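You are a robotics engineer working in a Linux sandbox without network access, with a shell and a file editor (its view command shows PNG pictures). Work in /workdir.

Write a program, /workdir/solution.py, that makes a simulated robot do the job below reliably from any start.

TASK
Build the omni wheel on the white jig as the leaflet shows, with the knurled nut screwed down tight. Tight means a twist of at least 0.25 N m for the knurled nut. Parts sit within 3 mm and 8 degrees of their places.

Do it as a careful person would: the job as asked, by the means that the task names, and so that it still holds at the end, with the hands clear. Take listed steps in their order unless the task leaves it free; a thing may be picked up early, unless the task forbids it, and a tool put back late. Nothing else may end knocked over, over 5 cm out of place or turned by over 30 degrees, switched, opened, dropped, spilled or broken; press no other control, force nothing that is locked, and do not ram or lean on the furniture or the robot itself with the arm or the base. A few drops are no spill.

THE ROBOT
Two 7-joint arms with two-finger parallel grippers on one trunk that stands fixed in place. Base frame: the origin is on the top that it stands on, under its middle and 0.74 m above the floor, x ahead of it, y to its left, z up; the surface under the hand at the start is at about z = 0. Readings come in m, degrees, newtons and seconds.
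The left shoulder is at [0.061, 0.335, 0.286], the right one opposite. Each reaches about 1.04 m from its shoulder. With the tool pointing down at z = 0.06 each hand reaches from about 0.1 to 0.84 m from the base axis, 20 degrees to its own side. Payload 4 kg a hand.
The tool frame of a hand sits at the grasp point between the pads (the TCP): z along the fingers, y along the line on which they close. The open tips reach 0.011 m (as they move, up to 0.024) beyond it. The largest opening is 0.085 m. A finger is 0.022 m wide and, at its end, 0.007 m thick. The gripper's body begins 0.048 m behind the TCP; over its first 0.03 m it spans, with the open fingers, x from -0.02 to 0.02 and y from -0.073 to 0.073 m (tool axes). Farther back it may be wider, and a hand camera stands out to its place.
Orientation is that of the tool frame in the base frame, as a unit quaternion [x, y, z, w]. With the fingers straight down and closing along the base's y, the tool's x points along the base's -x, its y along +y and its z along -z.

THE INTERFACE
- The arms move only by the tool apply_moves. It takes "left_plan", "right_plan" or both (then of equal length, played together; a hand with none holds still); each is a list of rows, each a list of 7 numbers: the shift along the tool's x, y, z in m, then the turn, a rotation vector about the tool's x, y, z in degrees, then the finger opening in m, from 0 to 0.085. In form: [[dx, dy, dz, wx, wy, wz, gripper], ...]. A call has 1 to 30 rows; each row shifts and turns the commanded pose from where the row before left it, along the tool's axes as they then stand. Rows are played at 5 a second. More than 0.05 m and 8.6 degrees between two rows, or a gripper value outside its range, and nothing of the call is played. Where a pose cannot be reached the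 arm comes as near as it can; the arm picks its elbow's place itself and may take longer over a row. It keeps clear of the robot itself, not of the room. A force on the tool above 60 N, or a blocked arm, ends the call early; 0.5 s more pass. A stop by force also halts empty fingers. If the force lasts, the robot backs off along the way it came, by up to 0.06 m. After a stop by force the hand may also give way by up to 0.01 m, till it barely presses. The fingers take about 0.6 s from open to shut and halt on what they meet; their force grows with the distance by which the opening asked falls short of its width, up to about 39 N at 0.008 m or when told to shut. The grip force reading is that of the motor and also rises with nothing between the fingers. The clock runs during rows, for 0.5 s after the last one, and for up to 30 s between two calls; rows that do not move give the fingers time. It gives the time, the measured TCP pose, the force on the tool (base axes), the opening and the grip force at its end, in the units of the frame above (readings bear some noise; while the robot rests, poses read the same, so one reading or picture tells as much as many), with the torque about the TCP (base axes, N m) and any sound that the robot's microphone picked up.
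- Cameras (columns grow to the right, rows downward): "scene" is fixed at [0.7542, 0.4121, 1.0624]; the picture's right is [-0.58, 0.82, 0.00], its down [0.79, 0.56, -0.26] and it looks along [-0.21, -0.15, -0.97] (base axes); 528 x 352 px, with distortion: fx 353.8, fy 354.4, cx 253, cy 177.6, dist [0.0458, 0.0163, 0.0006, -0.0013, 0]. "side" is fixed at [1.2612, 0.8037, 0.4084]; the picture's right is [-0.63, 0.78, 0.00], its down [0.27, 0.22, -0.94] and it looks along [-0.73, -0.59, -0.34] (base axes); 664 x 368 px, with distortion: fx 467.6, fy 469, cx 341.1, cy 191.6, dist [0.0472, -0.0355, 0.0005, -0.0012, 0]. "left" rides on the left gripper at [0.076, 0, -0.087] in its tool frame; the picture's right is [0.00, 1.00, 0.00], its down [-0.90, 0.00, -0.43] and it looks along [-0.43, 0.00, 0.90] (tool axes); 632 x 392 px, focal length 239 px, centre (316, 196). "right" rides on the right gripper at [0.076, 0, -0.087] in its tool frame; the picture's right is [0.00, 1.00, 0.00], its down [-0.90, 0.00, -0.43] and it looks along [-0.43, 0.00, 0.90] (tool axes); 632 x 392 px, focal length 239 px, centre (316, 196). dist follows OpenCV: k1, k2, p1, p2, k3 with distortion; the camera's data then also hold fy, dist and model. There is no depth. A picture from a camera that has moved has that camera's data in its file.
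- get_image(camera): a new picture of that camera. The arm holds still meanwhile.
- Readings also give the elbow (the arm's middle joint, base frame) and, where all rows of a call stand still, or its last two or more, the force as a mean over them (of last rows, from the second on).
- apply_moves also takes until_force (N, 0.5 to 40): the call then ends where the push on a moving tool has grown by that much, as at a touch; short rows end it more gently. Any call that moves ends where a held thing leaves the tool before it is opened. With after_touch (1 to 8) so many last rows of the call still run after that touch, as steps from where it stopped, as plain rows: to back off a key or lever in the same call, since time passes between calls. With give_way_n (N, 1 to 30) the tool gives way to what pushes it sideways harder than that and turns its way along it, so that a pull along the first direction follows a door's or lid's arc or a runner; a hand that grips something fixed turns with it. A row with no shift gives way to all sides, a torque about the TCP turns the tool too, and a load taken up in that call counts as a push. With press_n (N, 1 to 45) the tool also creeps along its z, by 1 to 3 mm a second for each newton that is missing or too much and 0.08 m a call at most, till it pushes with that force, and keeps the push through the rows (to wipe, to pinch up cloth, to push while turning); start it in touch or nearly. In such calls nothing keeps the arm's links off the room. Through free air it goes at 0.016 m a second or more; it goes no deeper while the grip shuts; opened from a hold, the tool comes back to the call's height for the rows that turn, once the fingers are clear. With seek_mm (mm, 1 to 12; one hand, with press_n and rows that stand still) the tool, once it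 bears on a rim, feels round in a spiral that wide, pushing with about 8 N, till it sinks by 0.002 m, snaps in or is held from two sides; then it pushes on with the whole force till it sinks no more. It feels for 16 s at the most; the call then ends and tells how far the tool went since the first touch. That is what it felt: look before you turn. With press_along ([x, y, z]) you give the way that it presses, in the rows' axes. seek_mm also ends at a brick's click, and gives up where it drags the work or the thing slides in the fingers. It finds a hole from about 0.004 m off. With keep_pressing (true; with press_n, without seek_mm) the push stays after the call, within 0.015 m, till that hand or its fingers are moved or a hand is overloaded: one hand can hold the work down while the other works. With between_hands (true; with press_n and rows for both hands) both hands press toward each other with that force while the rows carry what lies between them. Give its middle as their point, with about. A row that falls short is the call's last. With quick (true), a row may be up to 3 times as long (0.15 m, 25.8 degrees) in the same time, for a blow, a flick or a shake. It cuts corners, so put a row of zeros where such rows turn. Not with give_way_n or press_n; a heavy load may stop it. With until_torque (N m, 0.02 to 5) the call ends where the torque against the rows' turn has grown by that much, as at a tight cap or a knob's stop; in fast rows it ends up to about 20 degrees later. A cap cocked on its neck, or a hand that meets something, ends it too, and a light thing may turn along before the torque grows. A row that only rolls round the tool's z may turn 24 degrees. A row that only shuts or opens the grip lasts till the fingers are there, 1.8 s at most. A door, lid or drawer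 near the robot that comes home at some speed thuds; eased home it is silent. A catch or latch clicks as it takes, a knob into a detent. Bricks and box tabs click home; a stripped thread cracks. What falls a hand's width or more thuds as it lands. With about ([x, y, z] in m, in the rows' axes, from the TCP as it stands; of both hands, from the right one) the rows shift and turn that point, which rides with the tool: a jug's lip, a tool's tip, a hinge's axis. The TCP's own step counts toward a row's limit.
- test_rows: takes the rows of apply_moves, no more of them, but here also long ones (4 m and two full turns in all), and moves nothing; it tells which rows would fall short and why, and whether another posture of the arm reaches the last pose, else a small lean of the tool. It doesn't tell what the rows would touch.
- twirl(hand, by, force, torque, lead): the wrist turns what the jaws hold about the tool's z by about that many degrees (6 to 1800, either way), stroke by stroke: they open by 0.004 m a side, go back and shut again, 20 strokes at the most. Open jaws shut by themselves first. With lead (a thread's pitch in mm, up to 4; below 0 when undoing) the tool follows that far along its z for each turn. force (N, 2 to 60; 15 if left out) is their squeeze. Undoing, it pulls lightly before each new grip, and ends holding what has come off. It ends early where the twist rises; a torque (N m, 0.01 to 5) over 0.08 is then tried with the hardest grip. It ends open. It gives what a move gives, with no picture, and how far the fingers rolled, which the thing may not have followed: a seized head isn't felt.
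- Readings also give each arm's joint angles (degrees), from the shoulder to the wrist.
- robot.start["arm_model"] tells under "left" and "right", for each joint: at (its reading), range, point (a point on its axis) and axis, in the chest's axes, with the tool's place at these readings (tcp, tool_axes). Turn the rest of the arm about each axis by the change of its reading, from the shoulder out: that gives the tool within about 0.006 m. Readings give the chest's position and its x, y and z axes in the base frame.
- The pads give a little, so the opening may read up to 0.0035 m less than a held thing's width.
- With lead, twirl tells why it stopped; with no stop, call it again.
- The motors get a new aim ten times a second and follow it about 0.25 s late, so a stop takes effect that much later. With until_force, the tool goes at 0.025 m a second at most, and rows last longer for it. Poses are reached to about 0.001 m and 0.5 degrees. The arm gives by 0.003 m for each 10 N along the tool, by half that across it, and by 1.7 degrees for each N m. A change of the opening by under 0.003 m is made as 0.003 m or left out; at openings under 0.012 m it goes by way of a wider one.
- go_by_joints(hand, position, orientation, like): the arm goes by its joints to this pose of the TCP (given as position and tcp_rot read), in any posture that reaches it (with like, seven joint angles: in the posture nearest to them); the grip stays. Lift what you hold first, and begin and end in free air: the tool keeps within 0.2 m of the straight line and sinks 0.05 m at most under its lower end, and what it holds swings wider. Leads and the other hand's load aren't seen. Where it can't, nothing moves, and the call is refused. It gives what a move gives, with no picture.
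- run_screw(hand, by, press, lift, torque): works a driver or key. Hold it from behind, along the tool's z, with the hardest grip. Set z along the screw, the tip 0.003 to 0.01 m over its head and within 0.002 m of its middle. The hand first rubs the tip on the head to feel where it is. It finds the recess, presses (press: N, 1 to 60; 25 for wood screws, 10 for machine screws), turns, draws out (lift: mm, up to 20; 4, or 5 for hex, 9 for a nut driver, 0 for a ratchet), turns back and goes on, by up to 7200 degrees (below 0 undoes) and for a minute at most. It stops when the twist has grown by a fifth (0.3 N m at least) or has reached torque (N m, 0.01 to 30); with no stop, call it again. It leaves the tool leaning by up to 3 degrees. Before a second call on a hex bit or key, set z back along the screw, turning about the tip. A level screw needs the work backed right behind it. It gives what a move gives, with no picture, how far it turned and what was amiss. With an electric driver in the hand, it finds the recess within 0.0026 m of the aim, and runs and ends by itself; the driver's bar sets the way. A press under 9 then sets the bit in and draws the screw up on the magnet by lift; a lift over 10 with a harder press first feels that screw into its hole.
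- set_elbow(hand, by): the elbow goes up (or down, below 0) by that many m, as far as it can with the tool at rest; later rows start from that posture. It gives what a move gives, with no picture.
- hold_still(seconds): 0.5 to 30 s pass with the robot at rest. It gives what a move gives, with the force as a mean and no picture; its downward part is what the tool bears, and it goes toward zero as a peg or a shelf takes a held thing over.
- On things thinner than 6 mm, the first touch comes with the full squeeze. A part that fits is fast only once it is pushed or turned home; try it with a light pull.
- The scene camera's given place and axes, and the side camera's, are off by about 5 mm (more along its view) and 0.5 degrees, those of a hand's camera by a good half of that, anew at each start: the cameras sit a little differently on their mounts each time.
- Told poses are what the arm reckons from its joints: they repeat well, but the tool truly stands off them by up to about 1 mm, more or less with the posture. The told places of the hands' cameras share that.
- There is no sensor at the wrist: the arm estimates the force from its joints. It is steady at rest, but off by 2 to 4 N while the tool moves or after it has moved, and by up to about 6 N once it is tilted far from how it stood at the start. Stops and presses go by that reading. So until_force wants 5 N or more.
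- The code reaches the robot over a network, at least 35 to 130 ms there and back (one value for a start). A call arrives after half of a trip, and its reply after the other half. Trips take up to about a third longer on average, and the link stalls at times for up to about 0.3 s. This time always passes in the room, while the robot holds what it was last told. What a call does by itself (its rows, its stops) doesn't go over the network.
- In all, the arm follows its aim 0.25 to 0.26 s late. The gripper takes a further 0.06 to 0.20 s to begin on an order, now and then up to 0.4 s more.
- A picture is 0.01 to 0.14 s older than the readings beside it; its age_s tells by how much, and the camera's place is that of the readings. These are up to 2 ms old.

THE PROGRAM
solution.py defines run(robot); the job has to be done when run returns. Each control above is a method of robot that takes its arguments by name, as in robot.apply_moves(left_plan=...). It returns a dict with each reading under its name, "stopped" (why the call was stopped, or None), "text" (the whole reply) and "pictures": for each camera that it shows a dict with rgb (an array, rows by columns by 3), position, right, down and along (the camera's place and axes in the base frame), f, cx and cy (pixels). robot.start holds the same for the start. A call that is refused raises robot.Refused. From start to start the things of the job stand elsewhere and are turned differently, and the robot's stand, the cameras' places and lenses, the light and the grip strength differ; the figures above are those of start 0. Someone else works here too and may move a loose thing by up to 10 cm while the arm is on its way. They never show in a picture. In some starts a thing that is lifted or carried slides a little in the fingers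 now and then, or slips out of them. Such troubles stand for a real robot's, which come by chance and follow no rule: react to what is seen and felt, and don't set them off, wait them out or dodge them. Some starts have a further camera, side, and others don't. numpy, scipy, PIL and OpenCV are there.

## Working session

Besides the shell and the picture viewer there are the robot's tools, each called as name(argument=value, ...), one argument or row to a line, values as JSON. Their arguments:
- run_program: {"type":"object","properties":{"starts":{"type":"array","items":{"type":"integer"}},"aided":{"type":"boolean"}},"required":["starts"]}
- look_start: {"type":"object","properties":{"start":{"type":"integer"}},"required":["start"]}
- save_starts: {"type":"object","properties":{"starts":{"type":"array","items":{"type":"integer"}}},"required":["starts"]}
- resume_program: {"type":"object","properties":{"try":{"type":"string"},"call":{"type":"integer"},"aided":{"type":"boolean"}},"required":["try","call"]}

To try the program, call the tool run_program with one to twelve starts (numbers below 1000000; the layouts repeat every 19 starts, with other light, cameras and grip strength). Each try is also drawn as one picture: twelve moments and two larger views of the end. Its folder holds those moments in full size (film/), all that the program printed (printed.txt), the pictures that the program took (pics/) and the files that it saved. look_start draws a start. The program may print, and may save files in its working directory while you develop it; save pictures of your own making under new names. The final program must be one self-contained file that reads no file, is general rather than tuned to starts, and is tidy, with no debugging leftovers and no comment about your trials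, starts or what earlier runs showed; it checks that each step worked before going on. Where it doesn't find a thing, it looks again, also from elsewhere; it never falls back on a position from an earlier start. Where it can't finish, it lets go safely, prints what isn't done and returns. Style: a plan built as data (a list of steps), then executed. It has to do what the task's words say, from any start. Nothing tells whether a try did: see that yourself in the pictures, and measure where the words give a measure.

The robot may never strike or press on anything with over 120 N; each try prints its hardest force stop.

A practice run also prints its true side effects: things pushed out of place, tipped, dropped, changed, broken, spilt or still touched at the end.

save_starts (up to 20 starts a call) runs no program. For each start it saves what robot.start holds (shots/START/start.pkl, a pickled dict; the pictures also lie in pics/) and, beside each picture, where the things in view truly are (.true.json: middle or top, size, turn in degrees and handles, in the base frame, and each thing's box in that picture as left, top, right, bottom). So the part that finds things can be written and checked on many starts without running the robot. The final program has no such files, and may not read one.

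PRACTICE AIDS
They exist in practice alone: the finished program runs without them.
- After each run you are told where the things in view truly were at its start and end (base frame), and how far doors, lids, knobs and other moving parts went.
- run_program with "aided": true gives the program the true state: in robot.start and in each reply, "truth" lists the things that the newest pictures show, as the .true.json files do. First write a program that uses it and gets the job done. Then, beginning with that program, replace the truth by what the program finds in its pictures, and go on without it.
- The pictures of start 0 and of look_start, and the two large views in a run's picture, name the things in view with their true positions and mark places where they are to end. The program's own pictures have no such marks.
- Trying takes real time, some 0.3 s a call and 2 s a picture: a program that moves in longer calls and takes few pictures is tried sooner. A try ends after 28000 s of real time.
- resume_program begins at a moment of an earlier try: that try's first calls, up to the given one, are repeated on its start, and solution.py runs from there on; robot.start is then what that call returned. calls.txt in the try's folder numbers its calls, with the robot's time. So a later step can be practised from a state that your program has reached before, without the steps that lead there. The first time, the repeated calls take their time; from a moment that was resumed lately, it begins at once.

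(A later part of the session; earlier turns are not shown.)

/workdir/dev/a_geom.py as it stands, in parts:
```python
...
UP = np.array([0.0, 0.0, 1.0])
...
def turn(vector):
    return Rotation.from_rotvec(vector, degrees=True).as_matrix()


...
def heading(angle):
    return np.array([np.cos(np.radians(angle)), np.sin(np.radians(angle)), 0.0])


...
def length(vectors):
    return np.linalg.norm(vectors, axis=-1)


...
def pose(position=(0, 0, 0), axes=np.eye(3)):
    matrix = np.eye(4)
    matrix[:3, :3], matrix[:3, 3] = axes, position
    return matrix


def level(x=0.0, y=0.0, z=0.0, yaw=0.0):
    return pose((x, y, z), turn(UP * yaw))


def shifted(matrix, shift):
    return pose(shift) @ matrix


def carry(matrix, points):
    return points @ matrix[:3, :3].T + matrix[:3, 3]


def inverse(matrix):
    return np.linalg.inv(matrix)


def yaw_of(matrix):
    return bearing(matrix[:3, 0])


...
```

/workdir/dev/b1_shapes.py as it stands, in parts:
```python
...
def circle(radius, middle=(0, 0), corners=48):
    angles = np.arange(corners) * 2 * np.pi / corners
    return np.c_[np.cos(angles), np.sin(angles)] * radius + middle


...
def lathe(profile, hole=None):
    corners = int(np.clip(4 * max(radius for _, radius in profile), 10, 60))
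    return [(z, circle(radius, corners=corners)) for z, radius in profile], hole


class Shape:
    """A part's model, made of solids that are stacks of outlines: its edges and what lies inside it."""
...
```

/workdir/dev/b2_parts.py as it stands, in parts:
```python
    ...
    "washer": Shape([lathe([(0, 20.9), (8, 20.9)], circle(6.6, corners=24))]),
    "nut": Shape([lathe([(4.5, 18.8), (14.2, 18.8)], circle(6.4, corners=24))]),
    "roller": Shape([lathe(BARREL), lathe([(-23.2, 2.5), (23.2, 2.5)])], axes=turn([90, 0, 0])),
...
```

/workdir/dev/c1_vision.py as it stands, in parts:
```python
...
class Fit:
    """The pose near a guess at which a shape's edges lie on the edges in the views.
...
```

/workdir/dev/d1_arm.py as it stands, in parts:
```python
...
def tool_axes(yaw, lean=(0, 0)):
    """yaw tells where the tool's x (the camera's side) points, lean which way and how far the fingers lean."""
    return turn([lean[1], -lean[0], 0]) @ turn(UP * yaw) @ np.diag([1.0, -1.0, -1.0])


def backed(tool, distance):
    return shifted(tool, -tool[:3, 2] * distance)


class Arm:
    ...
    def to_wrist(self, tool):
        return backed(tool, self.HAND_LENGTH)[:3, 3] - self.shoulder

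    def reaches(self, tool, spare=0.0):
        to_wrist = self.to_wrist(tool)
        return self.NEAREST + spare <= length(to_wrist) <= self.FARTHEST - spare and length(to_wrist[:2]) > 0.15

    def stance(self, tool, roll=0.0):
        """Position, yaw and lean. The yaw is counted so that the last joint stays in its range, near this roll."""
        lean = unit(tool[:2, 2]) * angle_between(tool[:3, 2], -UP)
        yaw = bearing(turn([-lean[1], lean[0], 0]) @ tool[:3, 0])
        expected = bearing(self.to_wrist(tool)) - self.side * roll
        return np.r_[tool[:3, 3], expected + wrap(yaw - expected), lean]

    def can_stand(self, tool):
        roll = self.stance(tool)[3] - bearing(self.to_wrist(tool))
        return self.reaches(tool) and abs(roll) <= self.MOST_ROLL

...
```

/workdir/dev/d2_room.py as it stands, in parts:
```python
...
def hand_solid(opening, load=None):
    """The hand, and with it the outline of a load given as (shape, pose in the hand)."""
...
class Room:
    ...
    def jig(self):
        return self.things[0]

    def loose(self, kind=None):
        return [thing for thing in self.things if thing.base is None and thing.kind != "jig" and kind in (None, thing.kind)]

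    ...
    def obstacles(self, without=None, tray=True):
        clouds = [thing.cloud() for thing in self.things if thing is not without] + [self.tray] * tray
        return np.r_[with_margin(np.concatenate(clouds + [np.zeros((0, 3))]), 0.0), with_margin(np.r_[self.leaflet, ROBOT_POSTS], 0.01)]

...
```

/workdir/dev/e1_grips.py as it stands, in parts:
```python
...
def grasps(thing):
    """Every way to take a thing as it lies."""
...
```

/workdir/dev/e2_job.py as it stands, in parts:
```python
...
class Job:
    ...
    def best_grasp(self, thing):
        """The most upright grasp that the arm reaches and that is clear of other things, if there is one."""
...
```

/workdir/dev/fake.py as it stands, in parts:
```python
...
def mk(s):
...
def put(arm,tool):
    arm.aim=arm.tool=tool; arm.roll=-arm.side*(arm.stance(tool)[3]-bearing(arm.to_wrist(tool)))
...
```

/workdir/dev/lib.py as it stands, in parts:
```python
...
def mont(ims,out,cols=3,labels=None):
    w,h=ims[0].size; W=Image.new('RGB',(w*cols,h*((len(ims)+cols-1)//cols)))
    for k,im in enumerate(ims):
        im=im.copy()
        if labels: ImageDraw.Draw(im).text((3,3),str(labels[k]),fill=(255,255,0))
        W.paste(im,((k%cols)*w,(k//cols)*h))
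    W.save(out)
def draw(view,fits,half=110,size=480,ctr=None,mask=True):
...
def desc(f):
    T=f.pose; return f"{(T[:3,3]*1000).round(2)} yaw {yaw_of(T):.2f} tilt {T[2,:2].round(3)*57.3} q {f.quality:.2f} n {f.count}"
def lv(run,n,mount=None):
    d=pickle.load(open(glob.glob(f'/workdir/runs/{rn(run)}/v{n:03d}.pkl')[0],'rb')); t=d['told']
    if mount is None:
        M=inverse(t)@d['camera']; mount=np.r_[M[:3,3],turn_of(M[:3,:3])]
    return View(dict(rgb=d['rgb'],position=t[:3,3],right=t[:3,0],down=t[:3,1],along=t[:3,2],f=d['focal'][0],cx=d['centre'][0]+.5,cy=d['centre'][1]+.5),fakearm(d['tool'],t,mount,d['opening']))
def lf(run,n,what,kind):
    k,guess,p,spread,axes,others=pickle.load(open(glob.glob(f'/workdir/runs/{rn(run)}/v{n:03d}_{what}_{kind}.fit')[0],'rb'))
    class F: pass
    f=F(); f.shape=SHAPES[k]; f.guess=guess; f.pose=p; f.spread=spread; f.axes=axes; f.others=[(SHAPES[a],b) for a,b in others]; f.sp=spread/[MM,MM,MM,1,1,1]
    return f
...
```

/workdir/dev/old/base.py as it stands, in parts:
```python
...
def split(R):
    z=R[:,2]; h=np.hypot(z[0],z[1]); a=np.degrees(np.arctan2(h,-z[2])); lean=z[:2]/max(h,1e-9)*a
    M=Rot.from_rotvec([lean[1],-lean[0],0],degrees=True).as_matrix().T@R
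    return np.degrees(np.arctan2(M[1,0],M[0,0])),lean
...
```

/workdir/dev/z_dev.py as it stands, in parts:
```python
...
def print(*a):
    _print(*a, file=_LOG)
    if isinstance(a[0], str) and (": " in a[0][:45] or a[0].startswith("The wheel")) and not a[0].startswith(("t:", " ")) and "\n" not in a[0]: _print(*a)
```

View /workdir/runs/012_start6/film.png

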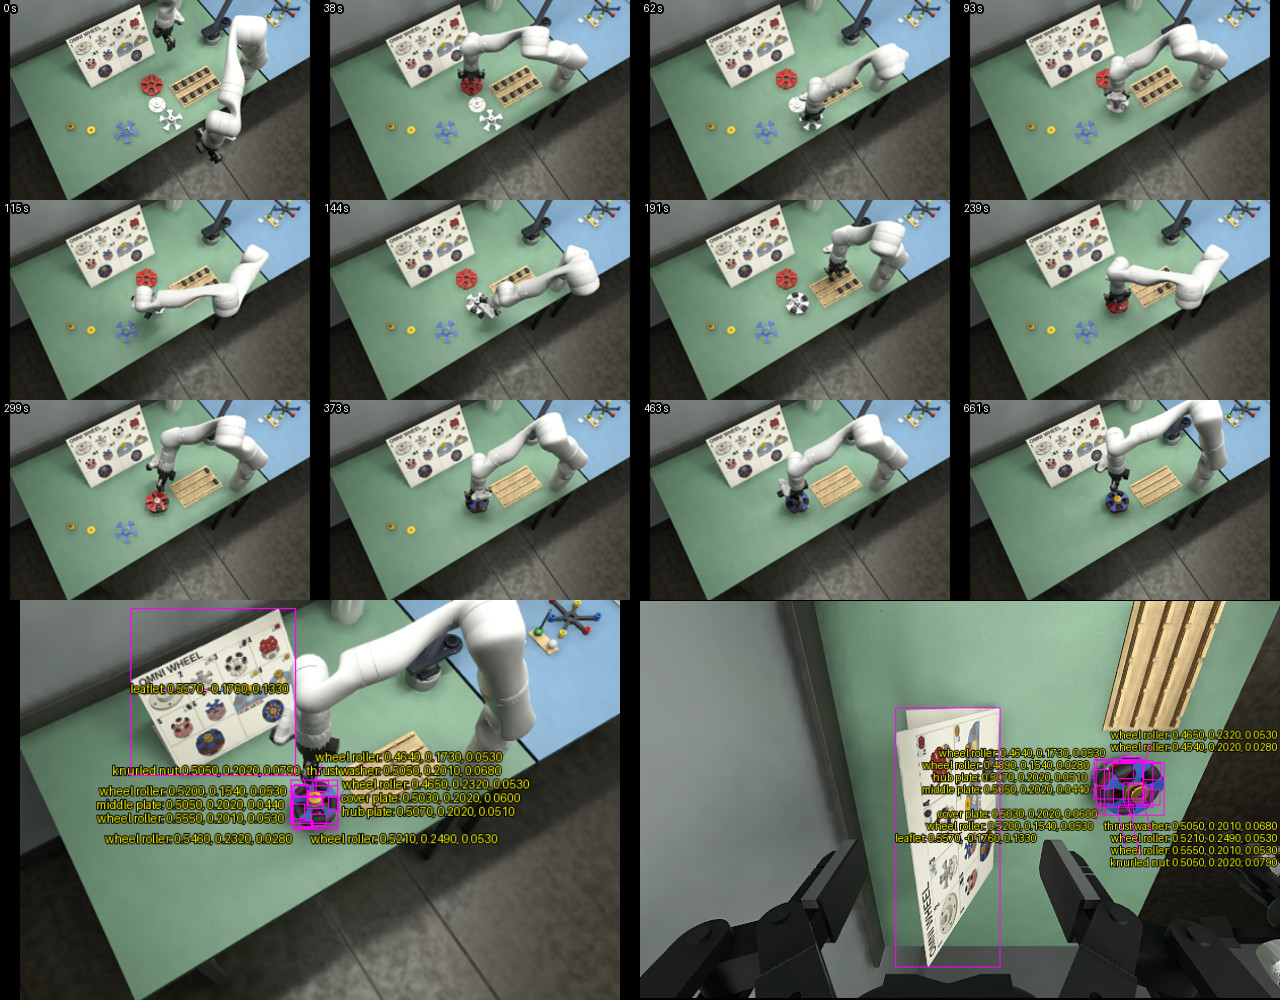

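```bash
cd /workdir && grep -n "WIGGLE\|seat miss\|nut \|twirl\|STEP" runs/012_start6/log.txt | cut -c1-200; grep -n "left the tool" -B3 runs/012_start6/calls.txt | cut -c1-300 | head; sed -n 28,34p runs/012_start6/calls.txt | cut -c1-200
```

```text
18:STEP hub plate on the jig 30.6
57:   seat miss [ 0.26 -0.01 -0.42]
58:STEP roller 1 in the hub plate 98.2
72:   seat miss [-0.32 -0.5  -0.11]
73:STEP roller 2 in the hub plate 123.3
87:   seat miss [ 0.03 -0.15 -0.13]
88:STEP roller 3 in the hub plate 145.5
102:   seat miss [-0.02  0.41 -0.14]
103:STEP roller 4 in the hub plate 167.4
117:   seat miss [-0.3   0.54 -0.09]
118:STEP roller 5 in the hub plate 188.4
132:   seat miss [ 0.49  0.06 -0.11]
133:STEP middle plate on the hub 212.6
149:   seat miss [-0.19 -0.28 -0.11]
150:STEP roller 1 in the middle plate 240.1
164:   seat miss [ 0.27 -0.64 -0.1 ]
165:STEP roller 2 in the middle plate 261.5
179:   seat miss [-0.25  0.13 -0.03]
180:STEP roller 3 in the middle plate 285.4
194:   seat miss [ 0.37 -0.15 -0.04]
195:STEP roller 4 in the middle plate 308.8
209:   seat miss [ 0.18  0.48 -0.08]
210:STEP roller 5 in the middle plate 332.2
224:   seat miss [ 0.15  0.46 -0.03]
225:STEP cover plate on the middle plate 357.3
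240:   seat miss [-0.57  0.23 -0.42]
241:STEP washer on the stud 382.3
263:   seat miss [0.84 0.19 0.05]
264:STEP nut started on the stud 424.9
265:  v60 measure nut [954.3  75.7   0. ] yaw 0.0 d [ 2.2 -2.   0.   0.   0.   0. ] q 0.53 n 143
268:    gripped nut (42,) err [ 0.3 -0.4  0.5] F [-1.1, 0.0, -1.3] w 0.0376 t 433.0 [ 11  82 -26  27  36  32 -14]
269:  v61 held nut [714.1 144.8  31. ] yaw 0.0 d [ 0.5  1.  -0.4 -0.1 -1.  -0.1] q 0.58 n 95
270:  v61 wide nut [715.7 145.4  25.4] yaw -0.0 d [-2.6  0.   4.3  0.   2.2  0.1] q 0.51 n 101
273:    let go nut  err [ 0.1 -0.1  0.1] F [0.2, 0.1, -0.1] w 0.048 t 443.0 [ 30  54  22 104  30 -23 -42]
274:  v62 measure nut [715.9 144.7   0. ] yaw 0.1 d [0.1 0.6 0.  0.  0.  0. ] q 0.46 n 141
277:    gripped nut (0,) err [0.2 0.1 0.4] F [-1.5, 0.0, 0.5] w 0.0376 t 453.0 [ 10  69 -20  42  20  71  -9]
278:  v63 held nut [470.7 208.8  94.5] yaw 4.8 d [-0.8 -0.   1.3 -0.6  1.7  0. ] q 0.50 n 100
279:  v63 wide nut [471.3 208.7  95.2] yaw 4.8 d [-0.5  0.1  0.6  0.   3.9  0. ] q 0.50 n 100
281:   nut touches at [-0.77836144  0.48478161  9.39504364]
282:    twirl {'stopped': None, 't': 485.8, 'fingers rolled': 360.0, 'strokes': 3}
283:  v64 measure nut [506.6 202.   78.1] yaw 0.0 d [ 0.7  0.6 -0.6  0.   0.1  0. ] q 0.41 n 135
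284:STEP nut screwed down tight 485.8
285:    twirl {'stopped': None, 't': 547.1, 'fingers rolled': 760.0, 'strokes': 5}
286:  v65 measure nut [506.2 201.5  74.2] yaw 0.0 d [-0.3 -0.6 -1.9  0.1  0.   0. ] q 0.52 n 126
287:   nut [0.34937037 0.07445405 3.14464819] [-0.69120527  0.71649279 31.20719788]
288:    twirl {'stopped': None, 't': 607.9, 'fingers rolled': 720.0, 'strokes': 5}
289:  v66 measure nut [506.2 201.3  70.9] yaw 0.0 d [-0.  -0.1 -1.1  0.   0.1  0. ] q 0.54 n 126
290:   nut [ 0.31396799 -0.04710887 -0.08765749] [-0.42217824  0.5544668  32.35283476]
291:    twirl {'stopped': 'the twist at the wrist rose to the torque asked for', 't': 644.4, 'fingers rolled': 193.0, 'strokes': 4}
292:  v67 measure nut [505.9 202.4  70. ] yaw 0.0 d [-0.3  1.   0.1 -0.1 -0.   0. ] q 0.34 n 126
293:   nut [ 0.03689469  0.97161603 -1.01905892] [-0.38387835 -0.50934365 32.30865732]
294:    twirl {'stopped': 'the twist at the wrist rose to the torque asked for', 't': 658.5, 'fingers rolled': 27.0, 'strokes': 2}
295:  v68 measure nut [505.1 201.9  70.1] yaw -0.0 d [-0.8 -0.4 -0.1 -0.1 -0.   0. ] q 0.34 n 126
296:   nut [-0.76731075  0.53028101 -0.93893715] [ 0.25809307  0.20496811 32.41538216]
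297:The wheel is built and its nut is tight.
28 45.1 s apply_moves
29 46.3 s apply_moves
30 46.4 s get_image
31 47.7 s apply_moves
32 48.8 s apply_moves
33 49.8 s apply_moves
34 51.0 s apply_moves
```

```bash
cd /workdir && grep -n "WIGGLE\|seat miss\|twirl\|nut t\|   nut" runs/012_start2/log.txt | cut -c1-200; sed -n '/STEP cover/,/STEP nut scr/p' runs/012_start2/log.txt | cut -c1-170
```

```text
30:   seat miss [ 0.01 -0.17 -0.53]
45:   seat miss [ 0.36 -0.58 -0.18]
60:   seat miss [-0.4 -0.6 -0.1]
75:   seat miss [ 0.03  0.09 -0.12]
90:   seat miss [-0.37  0.77 -0.12]
105:   seat miss [ 0.5  -0.13 -0.14]
122:   seat miss [ 0.29 -0.57 -0.08]
137:   seat miss [-0.36 -0.72 -0.08]
147:    WIGGLE (0.0, 1.6, 0.0)  err [0.  0.5 0.5] F [-0.3, 0.2, 1.6] w 0.0235 t 236.2 
150:    WIGGLE (0.0, 1.6, 0.0)  err [ 0.1  0.3 -0.3] F [-1.6, 0.3, 1.9] w 0.0235 t 240.9 
154:   seat miss [ 0.21 -0.64 -0.13]
169:   seat miss [-0.32  0.3  -0.07]
184:   seat miss [-0.14  0.66 -0.06]
199:   seat miss [ 0.3   0.27 -0.03]
224:   seat miss [-0.43  0.06 -0.5 ]
247:   seat miss [-0.12 -0.8  -0.26]
265:   nut touches at [-0.15812765  0.1486179   9.52933003]
266:    twirl {'stopped': None, 't': 465.5, 'fingers rolled': 360.0, 'strokes': 3}
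269:    twirl {'stopped': None, 't': 526.8, 'fingers rolled': 760.0, 'strokes': 5}
271:   nut [ 0.25267373 -0.34308479  3.37329506] [-0.61694176  0.76568921 30.97838782]
272:    twirl {'stopped': None, 't': 586.6, 'fingers rolled': 720.0, 'strokes': 5}
274:   nut [ 0.25991779 -0.31836876 -0.54549918] [-0.62632156 -0.30877422 33.00557428]
275:    twirl {'stopped': 'the twist at the wrist rose to the torque asked for', 't': 633.9, 'fingers rolled': 192.0, 'strokes': 5}
277:   nut [ 0.05247435  0.53414167 -1.55103488] [-0.03893402 -0.13883424 33.01923611]
278:    twirl {'stopped': 'the twist at the wrist rose to the torque asked for', 't': 663.8, 'fingers rolled': 174.0, 'strokes': 4}
280:   nut [-0.10324227  0.08981802 -1.10040366] [ 0.22878173  0.0805367  33.36933197]
STEP cover plate on the middle plate 317.6
  v46 measure cover [963.7 195.6  -0.2] yaw 8.1 d [ 1.  -0.9 -0.2  0.   0.   0.1] q 0.70 n 687
    down 0.008  err [ 0.8 -0.1  0.2] F [-0.5, 0.6, 1.3] w 0.0224 t 324.7 
    down 0.0  err [-0.1 -0.1 -0.2] F [-0.2, 1.1, 0.6] w 0.0224 t 325.6 
    gripped cover (36,) err [ 0.1 -0.2 -0.1] F [0.2, 0.4, 1.3] w 0.0148 t 326.8 [  1  78  -7  31 -14  40  36]
  v47 held cover [729.2 204.7  29.7] yaw 5.4 d [-0.5  0.4 -0.  -0.2  0.   0.1] q 0.67 n 594
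  v47 wide cover [729.2 204.7  29.7] yaw 5.5 d [-0.5  0.4 -0.   0.   0.   0.2] q 0.67 n 594
    lower 3  err [-0.2  0.1 -0.1] F [-0.6, 0.0, 1.7] w 0.0148 t 334.1 
    lower 0  err [0.4 0.4 0.4] F [-0.4, 0.7, 1.7] w 0.0148 t 335.0 
    let go cover  err [0.2 0.2 0.3] F [-0.8, 0.1, 0.7] w 0.0185 t 336.2 [-14  54 -24  99 -13  -1  47]
  v48 measure cover [729.6 204.9  -0.4] yaw 5.9 d [-0.9 -0.5 -0.4  0.   0.  -0.2] q 0.71 n 713
    down 0.008  err [-0.3  0.3 -0.1] F [-2.3, 0.5, 2.7] w 0.0711 t 343.4 
    down 0.0  err [-0.1 -0.  -0.2] F [-2.3, 1.0, 1.9] w 0.0711 t 344.4 
    gripped cover (0,) err [-0.2  0.1 -0.1] F [-1.7, 1.1, 1.7] w 0.0456 t 346.3 [13 69  6 40 -6 71 22]
  v49 held cover [446.  204.   95.8] yaw 35.2 d [ 1.3  0.  -0.1  0.2 -0.2 -0. ] q 0.68 n 483
  v49 wide cover [445.9 204.   95.7] yaw 35.3 d [ 1.3  0.  -0.   0.  -0.2 -0.1] q 0.68 n 482
  v49 measure middle [505.  202.4  30.9] yaw 35.2 d [ 0.   0.1 -0.2 -0.  -0.  -0.1] q 0.59 n 779
    lower 22  err [ 0.2  0.  -0.2] F [-1.7, -0.8, 3.4] w 0.0451 t 356.4 
    lower 12  err [ 0.5 -0.1 -0.3] F [-1.2, -0.7, 3.4] w 0.0451 t 357.8 
    lower 6  err [ 0.3 -0.1  0.1] F [-1.7, 0.1, 2.0] w 0.0451 t 359.0 
    lower 3  err [ 0.1 -0.3 -0.4] F [-1.2, -0.7, 1.4] w 0.0451 t 359.9 
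    lower 0  err [ 0.2 -0.2  0.3] F [-1.0, -0.1, 2.1] w 0.0451 t 360.9 
    let go cover  err [ 0.2 -0.1  0.2] F [-1.1, 0.2, 2.6] w 0.0496 t 362.1 [ 23  38  11 100 -10  44  -6]
  v50 measure cover [504.6 202.2  55.4] yaw 35.3 d [-0.4  0.1 -0.5 -0.1 -0.   0.1] q 0.73 n 567
   seat miss [-0.43  0.06 -0.5 ]
STEP washer on the stud 364.8
  v51 measure washer [756.7  35.8  -0.2] yaw 0.0 d [ 0.6 -0.5 -0.2  0.   0.   0. ] q 0.74 n 136
    down 0.008  err [-0.  -0.1 -0.4] F [-0.5, -0.3, 1.6] w 0.0585 t 370.0 
    down 0.0  err [0.4 0.2 0.2] F [-1.1, 0.1, 0.6] w 0.0585 t 371.0 
    gripped washer (12,) err [ 0.3  0.2 -0.1] F [-1.0, 0.5, 0.7] w 0.0409 t 372.3 [ 29  70  14  38  -9  61 -22]
  v52 held washer [685.   70.1  29.4] yaw 0.1 d [-0.2 -0.2  0.3 -0.2 -0.9 -0.1] q 0.60 n 113
  v52 wide washer [684.7  70.1  28.7] yaw 0.0 d [-0.6 -0.2  1.   0.  -2.  -0. ] q 0.60 n 115
    lower 3  err [ 0.9  0.3 -0.1] F [-1.0, 0.1, 0.5] w 0.0409 t 378.6 
    lower 0  err [ 0.8  0.6 -0.1] F [0.1, -1.0, 2.4] w 0.0409 t 379.6 
    let go washer  err [ 0.4  0.5 -0.1] F [-1.3, -1.5, 2.2] w 0.0507 t 380.7 [ 32  58  15  68 -10  43 -19]
  v53 measure washer [685.6  70.5  -0.2] yaw 0.5 d [-0.1 -0.2 -0.2  0.   0.   0. ] q 0.73 n 139
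    down 0.008  err [ 0.8 -0.1  0.2] F [-1.4, -0.8, 2.3] w 0.058 t 387.3 
    down 0.0  err [ 0.6 -0.  -0.2] F [-1.6, -0.3, 1.6] w 0.058 t 388.3 
    gripped washer (0,) err [ 0.7 -0.  -0.1] F [-1.9, -0.7, 1.5] w 0.0409 t 390.1 [ 25  67   9  46  -9  68 -19]
  v54 held washer [470.1 197.9  94.3] yaw 5.4 d [-0.2 -0.   0.9 -0.3 -0.5  0. ] q 0.53 n 105
  v54 wide washer [469.5 197.8  93.6] yaw 5.4 d [-0.7  0.   1.7  0.  -1.9  0. ] q 0.53 n 103
  v54 measure hub [504.6 201.7  19.6] yaw 35.4 d [-0.6  0.1 -0.2 -0.   0.  -0.1] q 0.59 n 215
    lower 15  err [ 0.7 -0.1 -0.1] F [-1.3, 0.5, 1.3] w 0.0409 t 400.0 
    lower 8  err [-0.1 -0.3 -0.3] F [-1.6, 0.0, 2.6] w 0.0409 t 401.2 
    lower 0  err [-0.2 -0.6 -0.1] F [-0.6, -0.2, 4.1] w 0.0409 t 402.3 
    let go washer  err [-0.  -0.3 -0.1] F [-1.4, -0.1, 2.7] w 0.0507 t 403.5 [ 22  36   9 101  -7  43 -15]
  v55 measure washer [505.  201.   63.3] yaw 5.4 d [ 0.3 -0.7 -0.3 -0.   0.   0. ] q 0.77 n 112
   seat miss [-0.12 -0.8  -0.26]
STEP nut started on the stud 406.2
  v56 measure nut [905.7  68.8  -0. ] yaw 0.0 d [ 2.7 -1.4 -0.   0.   0.   0. ] q 0.52 n 139
    down 0.008  err [-0.9 -0.  -0.9] F [-1.9, 0.8, 1.0] w 0.054 t 412.1 
    down 0.0  err [-0.4  0.2 -0.1] F [-1.6, 0.2, 0.6] w 0.054 t 413.1 
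    gripped nut (33,) err [-0.3  0.  -0.6] F [-1.1, 0.1, 1.6] w 0.0367 t 414.4 [18 77  4 30 -4 40 -1]
  v57 held nut [714.3 146.   30.1] yaw 1.4 d [-1.1 -0.4 -0.6 -0.1  0.7 -0. ] q 0.60 n 94
  v57 wide nut [714.2 146.   29.2] yaw 1.5 d [-1.7 -0.4  0.1  0.   1.1 -0. ] q 0.58 n 92
    lower 3  err [0.  0.2 0.1] F [-0.4, 0.1, 0.6] w 0.0367 t 421.7 
    lower 0  err [-0.6 -0.6 -0.2] F [-0.7, 1.4, 1.4] w 0.0367 t 422.7 
    let go nut  err [ 0.7  0.2 -0. ] F [-0.4, 0.9, 1.7] w 0.0465 t 423.9 [18 51  3 93 -3  3  0]
  v58 measure nut [715.5 144.8   0. ] yaw 0.9 d [1.1 0.4 0.  0.  0.  0. ] q 0.43 n 141
    down 0.008  err [0.4 0.1 0.3] F [-0.3, -0.6, 3.4] w 0.0532 t 430.9 
    down 0.0  err [ 0.2 -0.6  0.3] F [-1.6, -0.2, 2.5] w 0.0532 t 431.9 
    gripped nut (0,) err [ 0.8 -0.2  0.6] F [-2.4, -0.1, 4.0] w 0.0367 t 433.1 [17 67  5 44 -5 69  1]
  v59 held nut [468.7 206.8  96.1] yaw 5.3 d [-1.   0.6  1.  -0.   1.3  0. ] q 0.53 n 100
  v59 wide nut [468.1 207.1  95.3] yaw 5.3 d [-1.6  0.3  1.8  0.   0.9 -0. ] q 0.51 n 100
  v59 measure hub [504.9 201.6  19.5] yaw 35.5 d [ 0.2 -0.2 -0.  -0.  -0.   0.1] q 0.58 n 128
   nut touches at [-0.15812765  0.1486179   9.52933003]
    twirl {'stopped': None, 't': 465.5, 'fingers rolled': 360.0, 'strokes': 3}
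  v60 measure nut [505.4 201.7  79.6] yaw -0.0 d [ 0.5 -0.   0.3 -0.   0.1  0. ] q 0.39 n 134
STEP nut screwed down tight 465.5
```

```bash
cd /workdir; ls runs/012_start6 | grep -v "^v[0-9]"; grep -h "measure roller" runs/012_*/log.txt | awk '{print $(NF-2), $NF}' | paste -sd' ' ; python3 dev/fake.py | cut -c1-200
```

```text
calls.txt
film
film.png
log.txt
pics
printed.txt
solution.py
0.69 140 0.71 112 0.68 141 0.74 115 0.60 141 0.74 115 0.70 141 0.69 107 0.70 141 0.52 116 0.68 142 0.57 113 0.60 142 0.54 112 0.52 140 0.51 115 0.54 142 0.52 112 0.50 142 0.36 116 0.54 141 0.63 115 0.58 141 0.65 114 0.56 141 0.68 114 0.56 141 0.63 115 0.58 141 0.48 117 0.59 140 0.53 114 0.52 141 0.54 117 0.52 141 0.49 118 0.51 141 0.56 112 0.56 142 0.46 114
0 [('hub', 0, 28.5), 1, ('middle', 0, 48.5), 1, ('cover', 33, 13.8), 1, ('washer', 18, 41.8), 1, ('nut', 0, 37.6), 1] 0.5s
1 [('hub', 0, 28.5), 1, ('middle', 0, 48.5), 1, ('cover', 30, 13.8), 2, ('washer', 9, 41.8), 1, ('nut', 33, 37.6), 1] 0.7s
2 [('hub', 0, 28.5), 1, ('middle', 0, 48.5), 1, ('cover', 36, 13.8), 2, ('washer', 12, 41.8), 1, ('nut', 33, 37.6), 1] 0.6s
3 [('hub', 0, 28.5), 1, ('middle', 0, 48.5), 1, ('cover', 9, 48.5), 1, ('washer', 0, 41.8), 1, ('nut', 15, 37.6), 1] 0.5s
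4 [('hub', 0, 28.5), 1, ('middle', 0, 48.5), 1, ('cover', 30, 13.8), 1, ('washer', 0, 41.8), 1, ('nut', 0, 37.6), 1] 0.5s
5 [('hub', 0, 28.5), 1, ('middle', 18, 48.5), 1, ('cover', 3, 48.5), 1, ('washer', 0, 41.8), 1, ('nut', 48, 37.6), 2] 0.6s
6 [('hub', 0, 28.5), 1, ('middle', 0, 48.5), 1, ('cover', 0, 48.5), 1, ('washer', 24, 41.8), 1, ('nut', 42, 37.6), 1] 0.5s
7 [('hub', 0, 28.5), 1, ('middle', 0, 48.5), 1, ('cover', 30, 13.8), 1, ('washer', 18, 41.8), 1, ('nut', 0, 37.6), 1] 0.6s
8 [('hub', 0, 28.5), 1, ('middle', 0, 48.5), 1, ('cover', 30, 13.8), 1, ('washer', 18, 41.8), 1, ('nut', 3, 37.6), 1] 0.5s
9 [('hub', 0, 28.5), 1, ('middle', 0, 48.5), 1, ('cover', 30, 13.8), 1, ('washer', 0, 41.8), 1, ('nut', 42, 37.6), 1] 0.5s
10 [('hub', 0, 28.5), 1, ('middle', 0, 48.5), 1, ('cover', 30, 13.8), 1, ('washer', 21, 41.8), 1, ('nut', 21, 37.6), 1] 0.5s
11 [('hub', 0, 28.5), 1, ('middle', 0, 48.5), 1, ('cover', 30, 13.8), 1, ('washer', 45, 41.8), 1, ('nut', 39, 37.6), 1] 0.5s
12 [('hub', 0, 28.5), 1, ('middle', 0, 48.5), 1, ('cover', 30, 13.8), 1, ('washer', 45, 41.8), 1, ('nut', 3, 37.6), 1] 0.5s
13 [('hub', 0, 28.5), 1, ('middle', 0, 48.5), 1, ('cover', 33, 13.8), 1, ('washer', 0, 41.8), 1, ('nut', 39, 37.6), 'NOWAY'] 5.5s
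14 [('hub', 0, 28.5), 1, ('middle', 6, 48.5), 1, ('cover', 3, 48.5), 1, ('washer', 36, 41.8), 1, ('nut', 48, 37.6), 1] 0.5s
15 [('hub', 0, 28.5), 1, ('middle', 6, 48.5), 1, ('cover', 0, 48.5), 1, ('washer', 27, 41.8), 1, ('nut', 0, 37.6), 1] 0.5s
16 [('hub', 0, 28.5), 1, ('middle', 0, 48.5), 1, ('cover', 30, 13.8), 1, ('washer', 0, 41.8), 1, ('nut', 24, 37.6), 1] 0.5s
17 [('hub', 0, 28.5), 1, ('middle', 0, 48.5), 1, ('cover', 30, 13.8), 1, ('washer', 9, 41.8), 1, ('nut', 0, 37.6), 1] 0.5s
18 [('hub', 0, 28.5), 1, ('middle', 0, 48.5), 1, ('cover', 30, 13.8), 1, ('washer', 51, 41.8), 1, ('nut', 39, 37.6), 1] 0.5s
```

```bash
cd /workdir; cat > dev/t22.py <<'E'
import sys; sys.path.insert(0,'dev')
from fake import *
job=mk(13); arm=job.arm; room=job.room
put(arm,pose(job.room.jig.place+UP*0.11,tool_axes(0)))
th=room.loose('nut')[0]; g=job.best_grasp(th); print(th.place, g.tilt, arm.stance(g.tool), room.leaflet[room.leaflet[:,2]==0][[0,42]])
goal=backed(g.tool,0.06); solid=hand_solid(0.07); ob=room.obstacles()
print(solid.gap(g.tool,ob),solid.gap(goal,ob))
for h in np.arange(0,0.3,0.02):
    t=shifted(goal,UP*h); print(round(h,2),round(solid.gap(t,ob),4),arm.reaches(t), round(length(arm.to_wrist(t)),3))
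for gg in grasps(th):
    if arm.can_stand(gg.tool) and gg.tilt<=51:
        gap=hand_solid(0.054).gap(gg.tool,ob[length(ob[:,:3]-th.place)>0.03])
        if gap>0: print(gg.tilt,arm.stance(gg.tool).round(2),round(gap,3),round(hand_solid(0.054).gap(backed(gg.tool,0.06),ob),3), arm.reaches(shifted(gg.tool,UP*0.09)))
E
python3 dev/t22.py
```

```text
[ 0.788 -0.059  0.   ] 39 [  0.78634953  -0.05123515   0.02948857 -78.           8.10855594 -38.14775643] [[0.6906743  0.07437327 0.        ]
 [0.27380492 0.02318814 0.        ]]
0.0032350638224439374 -0.003737395597368678
0.0 -0.0037 True 0.696
0.02 -0.0029 True 0.697
0.04 -0.0024 True 0.699
0.06 -0.002 True 0.701
0.08 -0.0011 True 0.704
0.1 0.0003 True 0.708
0.12 0.0026 True 0.712
0.14 0.0092 True 0.716
0.16 0.0116 False 0.721
0.18 0.0188 False 0.727
0.2 0.0204 False 0.733
0.22 0.0229 False 0.739
0.24 0.03 False 0.746
0.26 0.03 False 0.754
0.28 0.03 False 0.762
39 [  0.79  -0.05   0.03 -78.     8.11 -38.15] 0.007 -0.002 True
42 [  0.79  -0.05   0.03 -78.     8.73 -41.08] 0.007 -0.002 True
45 [  0.79  -0.05   0.03 -78.     9.36 -44.02] 0.007 -0.001 True
48 [  0.79  -0.05   0.03 -78.     9.98 -46.95] 0.006 -0.001 True
51 [  0.79  -0.05   0.03 -78.    10.6  -49.89] 0.006 -0.001 True
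```

```bash
cd /workdir; cat >> dev/t22.py <<'E'
print('---')
for d in np.arange(0,0.2,0.02):
    tool=backed(g.tool,d); local=carry(inverse(tool),ob[:,:3]); ob2=ob[length(ob[:,:3]-th.place)>0.03]; local=carry(inverse(tool),ob2[:,:3])
    print(round(d,2),[round(1000*((local@p[:,:3].T+p[:,3]).max(1)-ob2[:,3]).min()) for p in hand_solid(0.054).planes])
for way in np.arange(-110,-55,5):
  for tilt in range(30,64,3):
    ax=tool_axes(way,heading(way)[:2]*tilt); tool=pose(th.place+UP*0.028,ax)
    if arm.reaches(tool) and arm.reaches(backed(tool,0.06)):
        print(way,tilt,[round(1000*hand_solid(0.054).gap(shifted(backed(tool,d),UP*0.01),ob2)) for d in (0,0.03,0.06,0.1)],arm.can_stand(tool)); break
E
python3 dev/t22.py | sed -n '/---/,$p'
```

```text
---
0.0 [86, 36, 74, 29, 50, 20, 97, 8, 25, 33, 15]
0.02 [86, 36, 76, 29, 52, 19, 96, 9, 25, 33, 15]
0.04 [86, 35, 78, 29, 58, 20, 96, -4, 26, 33, 16]
0.06 [86, 28, 80, 22, 63, 21, 95, -2, 26, 33, 18]
0.08 [86, 28, 83, 22, 69, 20, 94, 1, 26, 33, 19]
0.1 [86, 28, 86, 22, 74, 16, 93, 4, 27, 34, 21]
0.12 [86, 28, 89, 22, 80, 13, 92, 7, 29, 35, 33]
0.14 [86, 28, 92, 22, 85, 14, 91, 17, 35, 37, 45]
0.16 [86, 28, 95, 22, 91, 22, 90, 28, 50, 39, 59]
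0.18 [86, 29, 98, 24, 96, 35, 90, 44, 64, 53, 73]
-80 42 [8, 2, 1, 7] True
-75 36 [4, 6, -6, 0] True
-70 33 [1, 3, -7, -8] True
-65 30 [-4, -4, 0, -14] True
-60 30 [-10, -10, -7, -21] True
```

```bash
cd /workdir; cat > dev/t23.py <<'E'
import sys; sys.path.insert(0,'dev')
from lib import *
ims=[]
for run,n,what,h in (('012_start2',56,'measure',45),('012_start2',58,'measure',45),('012_start2',59,'held',75),('012_start2',60,'measure',75),('012_start6',62,'measure',45),('012_start6',68,'measure',75)):
    v=lv(run,n); f=lf(run,n,what,'nut'); ims.append(draw(v,f,half=h,size=420))
mont(ims,'t.png',3)
E
python3 dev/t23.py
```

```text
(no output)
```

View /workdir/t.png

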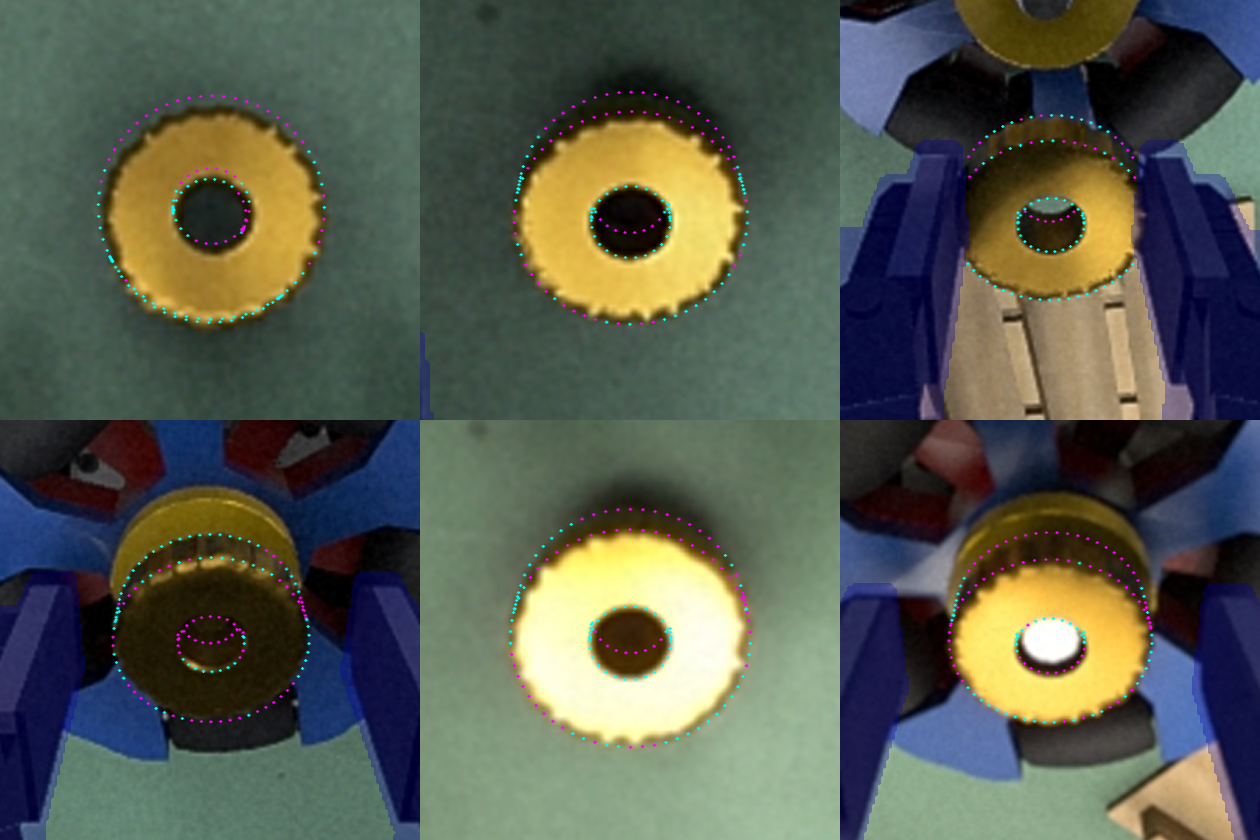

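```bash
cd /workdir; cat > dev/t24.py <<'E'
import sys; sys.path.insert(0,'dev')
from lib import *
import re
cases=[]
for f in sorted(glob.glob('runs/012*/v*_nut.fit')):
    run=f.split('/')[1]; n,what=re.match(r'v(\d+)_(\w+)_nut',f.split('/')[2]).groups()
    if what=='wide': continue
    cases.append((run,int(n),what,lv(run,int(n)),lf(run,int(n),what,'nut')))
def shape(p):
    rt,zt,ro,ch,zb,rh=p
    return Shape([lathe([(zb,ro),(zt-ch,ro),(zt,rt)],circle(rh,corners=24))])
def score(p,show=False):
    sh=shape(p); q=[]
    for run,n,what,v,f in cases:
        F=Fit([v],sh,f.guess,f.sp,f.axes,f.others); q.append(F.quality)
        if show: print(run,n,what,desc(F),(F.state*F.spread*[1000,1000,1000,1,1,1]).round(1))
    return np.mean(q)
p=np.array([17.6,14.2,18.7,1.1,4.5,6.4]); best=score(p); print(best)
for step in (0.5,0.25):
  for it in range(2):
    for i in range(6):
        for s in (step,-step):
            while True:
                q=p.copy(); q[i]+=s
                if q[3]<0.3: break
                sc=score(q)
                if sc>best+0.002: p,best=q,sc
                else: break
    print(p,best)
score(p,True)
E
time python3 dev/t24.py
```

```text
0.5067432739177552
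[18.1 14.2 18.7  1.1  4.5  6.9] 0.5411437890620493
[18.1 14.2 18.7  1.1  4.5  6.9] 0.5411437890620493
[18.1 14.2 18.7  1.1  4.5  6.9] 0.5411437890620493
[18.1 14.2 18.7  1.1  4.5  6.9] 0.5411437890620493
012_start2 56 measure [904.48  68.69   0.02] yaw 0.00 tilt [0. 0.] q 0.61 n 179 [ 1.5 -1.6  0.   0.   0.   0. ]
012_start2 57 held [713.76 145.82  31.03] yaw 1.46 tilt [-0.6876  0.2292] q 0.63 n 141 [-0.9 -0.1 -1.5  0.  -0.4  0. ]
012_start2 58 measure [715.06 144.77  -0.11] yaw 0.92 tilt [0. 0.] q 0.55 n 170 [ 0.6  0.4 -0.1  0.   0.   0. ]
012_start2 59 held [468.58 206.81  96.64] yaw 5.34 tilt [ 0.8595 -0.1719] q 0.59 n 103 [-1.   0.6  0.5  0.   0.9 -0. ]
012_start2 60 measure [504.97 201.97  80.12] yaw -0.00 tilt [-0. -0.] q 0.43 n 150 [ 0.   0.3  0.8 -0.   0.   0. ]
012_start2 61 measure [505.05 201.59  76.18] yaw 0.00 tilt [-0.0573  0.    ] q 0.55 n 152 [-0.3 -0.1 -0.4  0.   0.   0. ]
012_start2 62 measure [505.05 201.72  72.26] yaw 0.00 tilt [-0.0573  0.0573] q 0.55 n 145 [-0.1  0.4 -0.7  0.   0.   0. ]
012_start2 63 measure [504.74 201.78  71.5 ] yaw 0.00 tilt [-0.0573  0.0573] q 0.48 n 143 [-0.5  0.4  1.5 -0.   0.   0. ]
012_start2 64 measure [504.47 202.28  70.59] yaw 0.00 tilt [ 0.0573 -0.1146] q 0.59 n 140 [-0.5  0.1 -0.2 -0.2 -0.1  0. ]
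012_start6 60 measure [954.8   75.69   0.13] yaw 0.00 tilt [0. 0.] q 0.59 n 177 [ 2.7 -2.1  0.1  0.   0.   0. ]
012_start6 61 held [715.15 144.61  29.9 ] yaw -0.04 tilt [ 0.8022 -0.1719] q 0.60 n 148 [ 0.3  0.9  0.9 -0.   0.8  0. ]
012_start6 62 measure [715.51 144.25  -0.08] yaw 0.07 tilt [0. 0.] q 0.53 n 168 [-0.2  0.1 -0.1  0.   0.   0. ]
012_start6 63 held [470.48 208.71  94.84] yaw 4.77 tilt [ 0.2292 -0.1719] q 0.59 n 106 [-0.7  0.2  1.  -0.2  0.3  0. ]
012_start6 64 measure [505.89 202.23  79.42] yaw 0.00 tilt [ 0.0573 -0.    ] q 0.43 n 150 [ 0.   0.8  0.7 -0.  -0.1  0. ]
012_start6 65 measure [505.83 201.95  75.51] yaw -0.00 tilt [-0.0573 -0.    ] q 0.51 n 143 [-0.7 -0.1 -0.6 -0.  -0.   0. ]
012_start6 66 measure [505.84 201.8   72.41] yaw 0.00 tilt [-0.1146  0.    ] q 0.54 n 142 [-0.4  0.3  0.3 -0.  -0.   0. ]
012_start6 67 measure [505.39 202.47  70.19] yaw -0.00 tilt [-0.1719 -0.0573] q 0.51 n 141 [-0.8  1.2  0.2 -0.2 -0.   0. ]
012_start6 68 measure [504.71 202.18  70.43] yaw -0.00 tilt [-0.0573 -0.0573] q 0.47 n 138 [-1.2 -0.2  0.2 -0.1 -0.1  0. ]
real	0m23.042s
user	0m43.645s
sys	0m1.836s
```

```bash
cd /workdir; sed -i 's|"nut": Shape(\[lathe(\[(4.5, 18.8), (14.2, 18.8)\], circle(6.4, corners=24))\]),|"nut": Shape([lathe([(4.5, 18.7), (13.1, 18.7), (14.2, 18.1)], circle(6.8, corners=24))]),|' dev/b1_shapes.py; grep -n '"nut"' dev/b1_shapes.py
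cat > dev/t25.py <<'E'
import sys; sys.path.insert(0,'dev')
from lib import *
import re
# empty pockets vs seated rollers; displaced guesses for loose parts
rng=np.random.default_rng(0)
for run in sys.argv[1:]:
    k=0; res={}
    for f in sorted(glob.glob(f'runs/{run}/v*_measure_*.fit')):
        n,kind=re.match(r'v(\d+)_measure_(\w+).fit',f.split('/')[2]).groups(); n=int(n); v=lv(run,n); F=lf(run,n,'measure',kind)
        if kind=='roller' and F.sp[0]<1:
            base=[lf(run,n,'measure',b) for b in ('hub','middle') if glob.glob(f'runs/{run}/v{n:03d}_measure_{b}.fit')][0]
            c=base.pose[:3,3]; out=[]
            for j in range(5):
                g=pose(c)@level(yaw=72*(j-k%5))@pose(-c)@F.guess
                q=Fit([v],F.shape,g,F.sp,turn(UP*yaw_of(g)),[o for o in F.others if length(o[1][:3,3]-g[:3,3])>0.01]); out.append(('*' if j==k%5 else '+' if j<k%5 else '-')+'%.2f/%d'%(q.quality,q.count))
            print(n,out); k+=1
        elif F.sp[0]==3:
            for d in (0.012,0.02,0.03,0.045):
                for a in rng.uniform(0,360,1 if kind=='roller' else 4):
                    g=shifted(F.pose,heading(a)*d); q=Fit([v],F.shape,g,F.sp,F.axes,F.others)
                    if length((q.pose-F.pose)[:3,3])>0.003: res.setdefault(kind,[]).append(round(q.quality,2))
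    for kk,r in res.items(): print(kk,len(r),sorted(r)[-6:])
E
time python3 dev/t25.py 012_start2 012_start6
```

```text
15 ['*0.71/112', '-0.19/25', '-0.25/61', '-0.17/95', '-0.22/111']
18 ['+0.63/117', '*0.74/115', '-0.24/24', '-0.32/59', '-0.15/95']
21 ['+0.75/64', '+0.55/35', '*0.74/115', '-0.23/111', '-0.14/94']
24 ['+0.68/102', '+0.77/64', '+0.66/36', '*0.69/107', '-0.21/111']
27 ['+0.73/26', '+0.77/57', '+0.74/101', '+0.69/113', '*0.52/116']
33 ['*0.57/113', '-0.24/22', '-0.39/100', '-0.13/100', '-0.35/112']
36 ['+0.48/121', '*0.54/112', '-0.26/25', '-0.31/92', '-0.13/101']
39 ['+0.61/94', '+0.57/37', '*0.51/115', '-0.41/112', '-0.13/100']
42 ['+0.62/97', '+0.60/98', '+0.52/37', '*0.52/112', '-0.44/112']
45 ['+0.51/112', '+0.53/100', '+0.62/97', '+0.48/40', '*0.36/116']
hub 12 [0.13, 0.13, 0.14, 0.15, 0.15, 0.17]
roller 37 [0.3, 0.32, 0.32, 0.33, 0.34, 0.4]
middle 12 [0.14, 0.14, 0.14, 0.14, 0.14, 0.15]
cover 24 [0.13, 0.13, 0.13, 0.14, 0.15, 0.16]
washer 30 [0.17, 0.18, 0.19, 0.19, 0.2, 0.22]
nut 32 [0.25, 0.25, 0.25, 0.25, 0.25, 0.26]
21 ['*0.63/115', '-0.16/39', '-0.22/61', '-0.15/104', '-0.17/118']
24 ['+0.55/117', '*0.65/114', '-0.14/39', '-0.32/61', '-0.07/96']
27 ['+0.73/56', '+0.53/32', '*0.68/114', '-0.17/111', '-0.09/96']
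30 ['+0.60/100', '+0.69/58', '+0.52/33', '*0.63/115', '-0.14/111']
33 ['+0.42/37', '+0.68/58', '+0.67/99', '+0.60/116', '*0.48/117']
39 ['*0.53/114', '-0.18/32', '-0.33/94', '-0.09/104', '-0.33/111']
42 ['+0.53/119', '*0.54/117', '-0.19/35', '-0.27/98', '-0.10/104']
45 ['+0.62/93', '+0.54/27', '*0.49/118', '-0.35/112', '-0.09/97']
48 ['+0.57/97', '+0.56/93', '+0.47/38', '*0.56/112', '-0.36/111']
51 ['+0.52/112', '+0.48/102', '+0.63/94', '+0.48/41', '*0.46/114']
middle 24 [0.11, 0.11, 0.12, 0.12, 0.12, 0.13]
hub 24 [0.11, 0.12, 0.13, 0.13, 0.13, 0.14]
roller 40 [0.26, 0.27, 0.28, 0.29, 0.33, 0.35]
cover 12 [0.09, 0.09, 0.09, 0.09, 0.09, 0.1]
washer 30 [0.13, 0.14, 0.14, 0.14, 0.14, 0.14]
nut 32 [0.24, 0.25, 0.37, 0.37, 0.45, 0.45]
real	0m14.496s
user	0m27.814s
sys	0m0.663s
```

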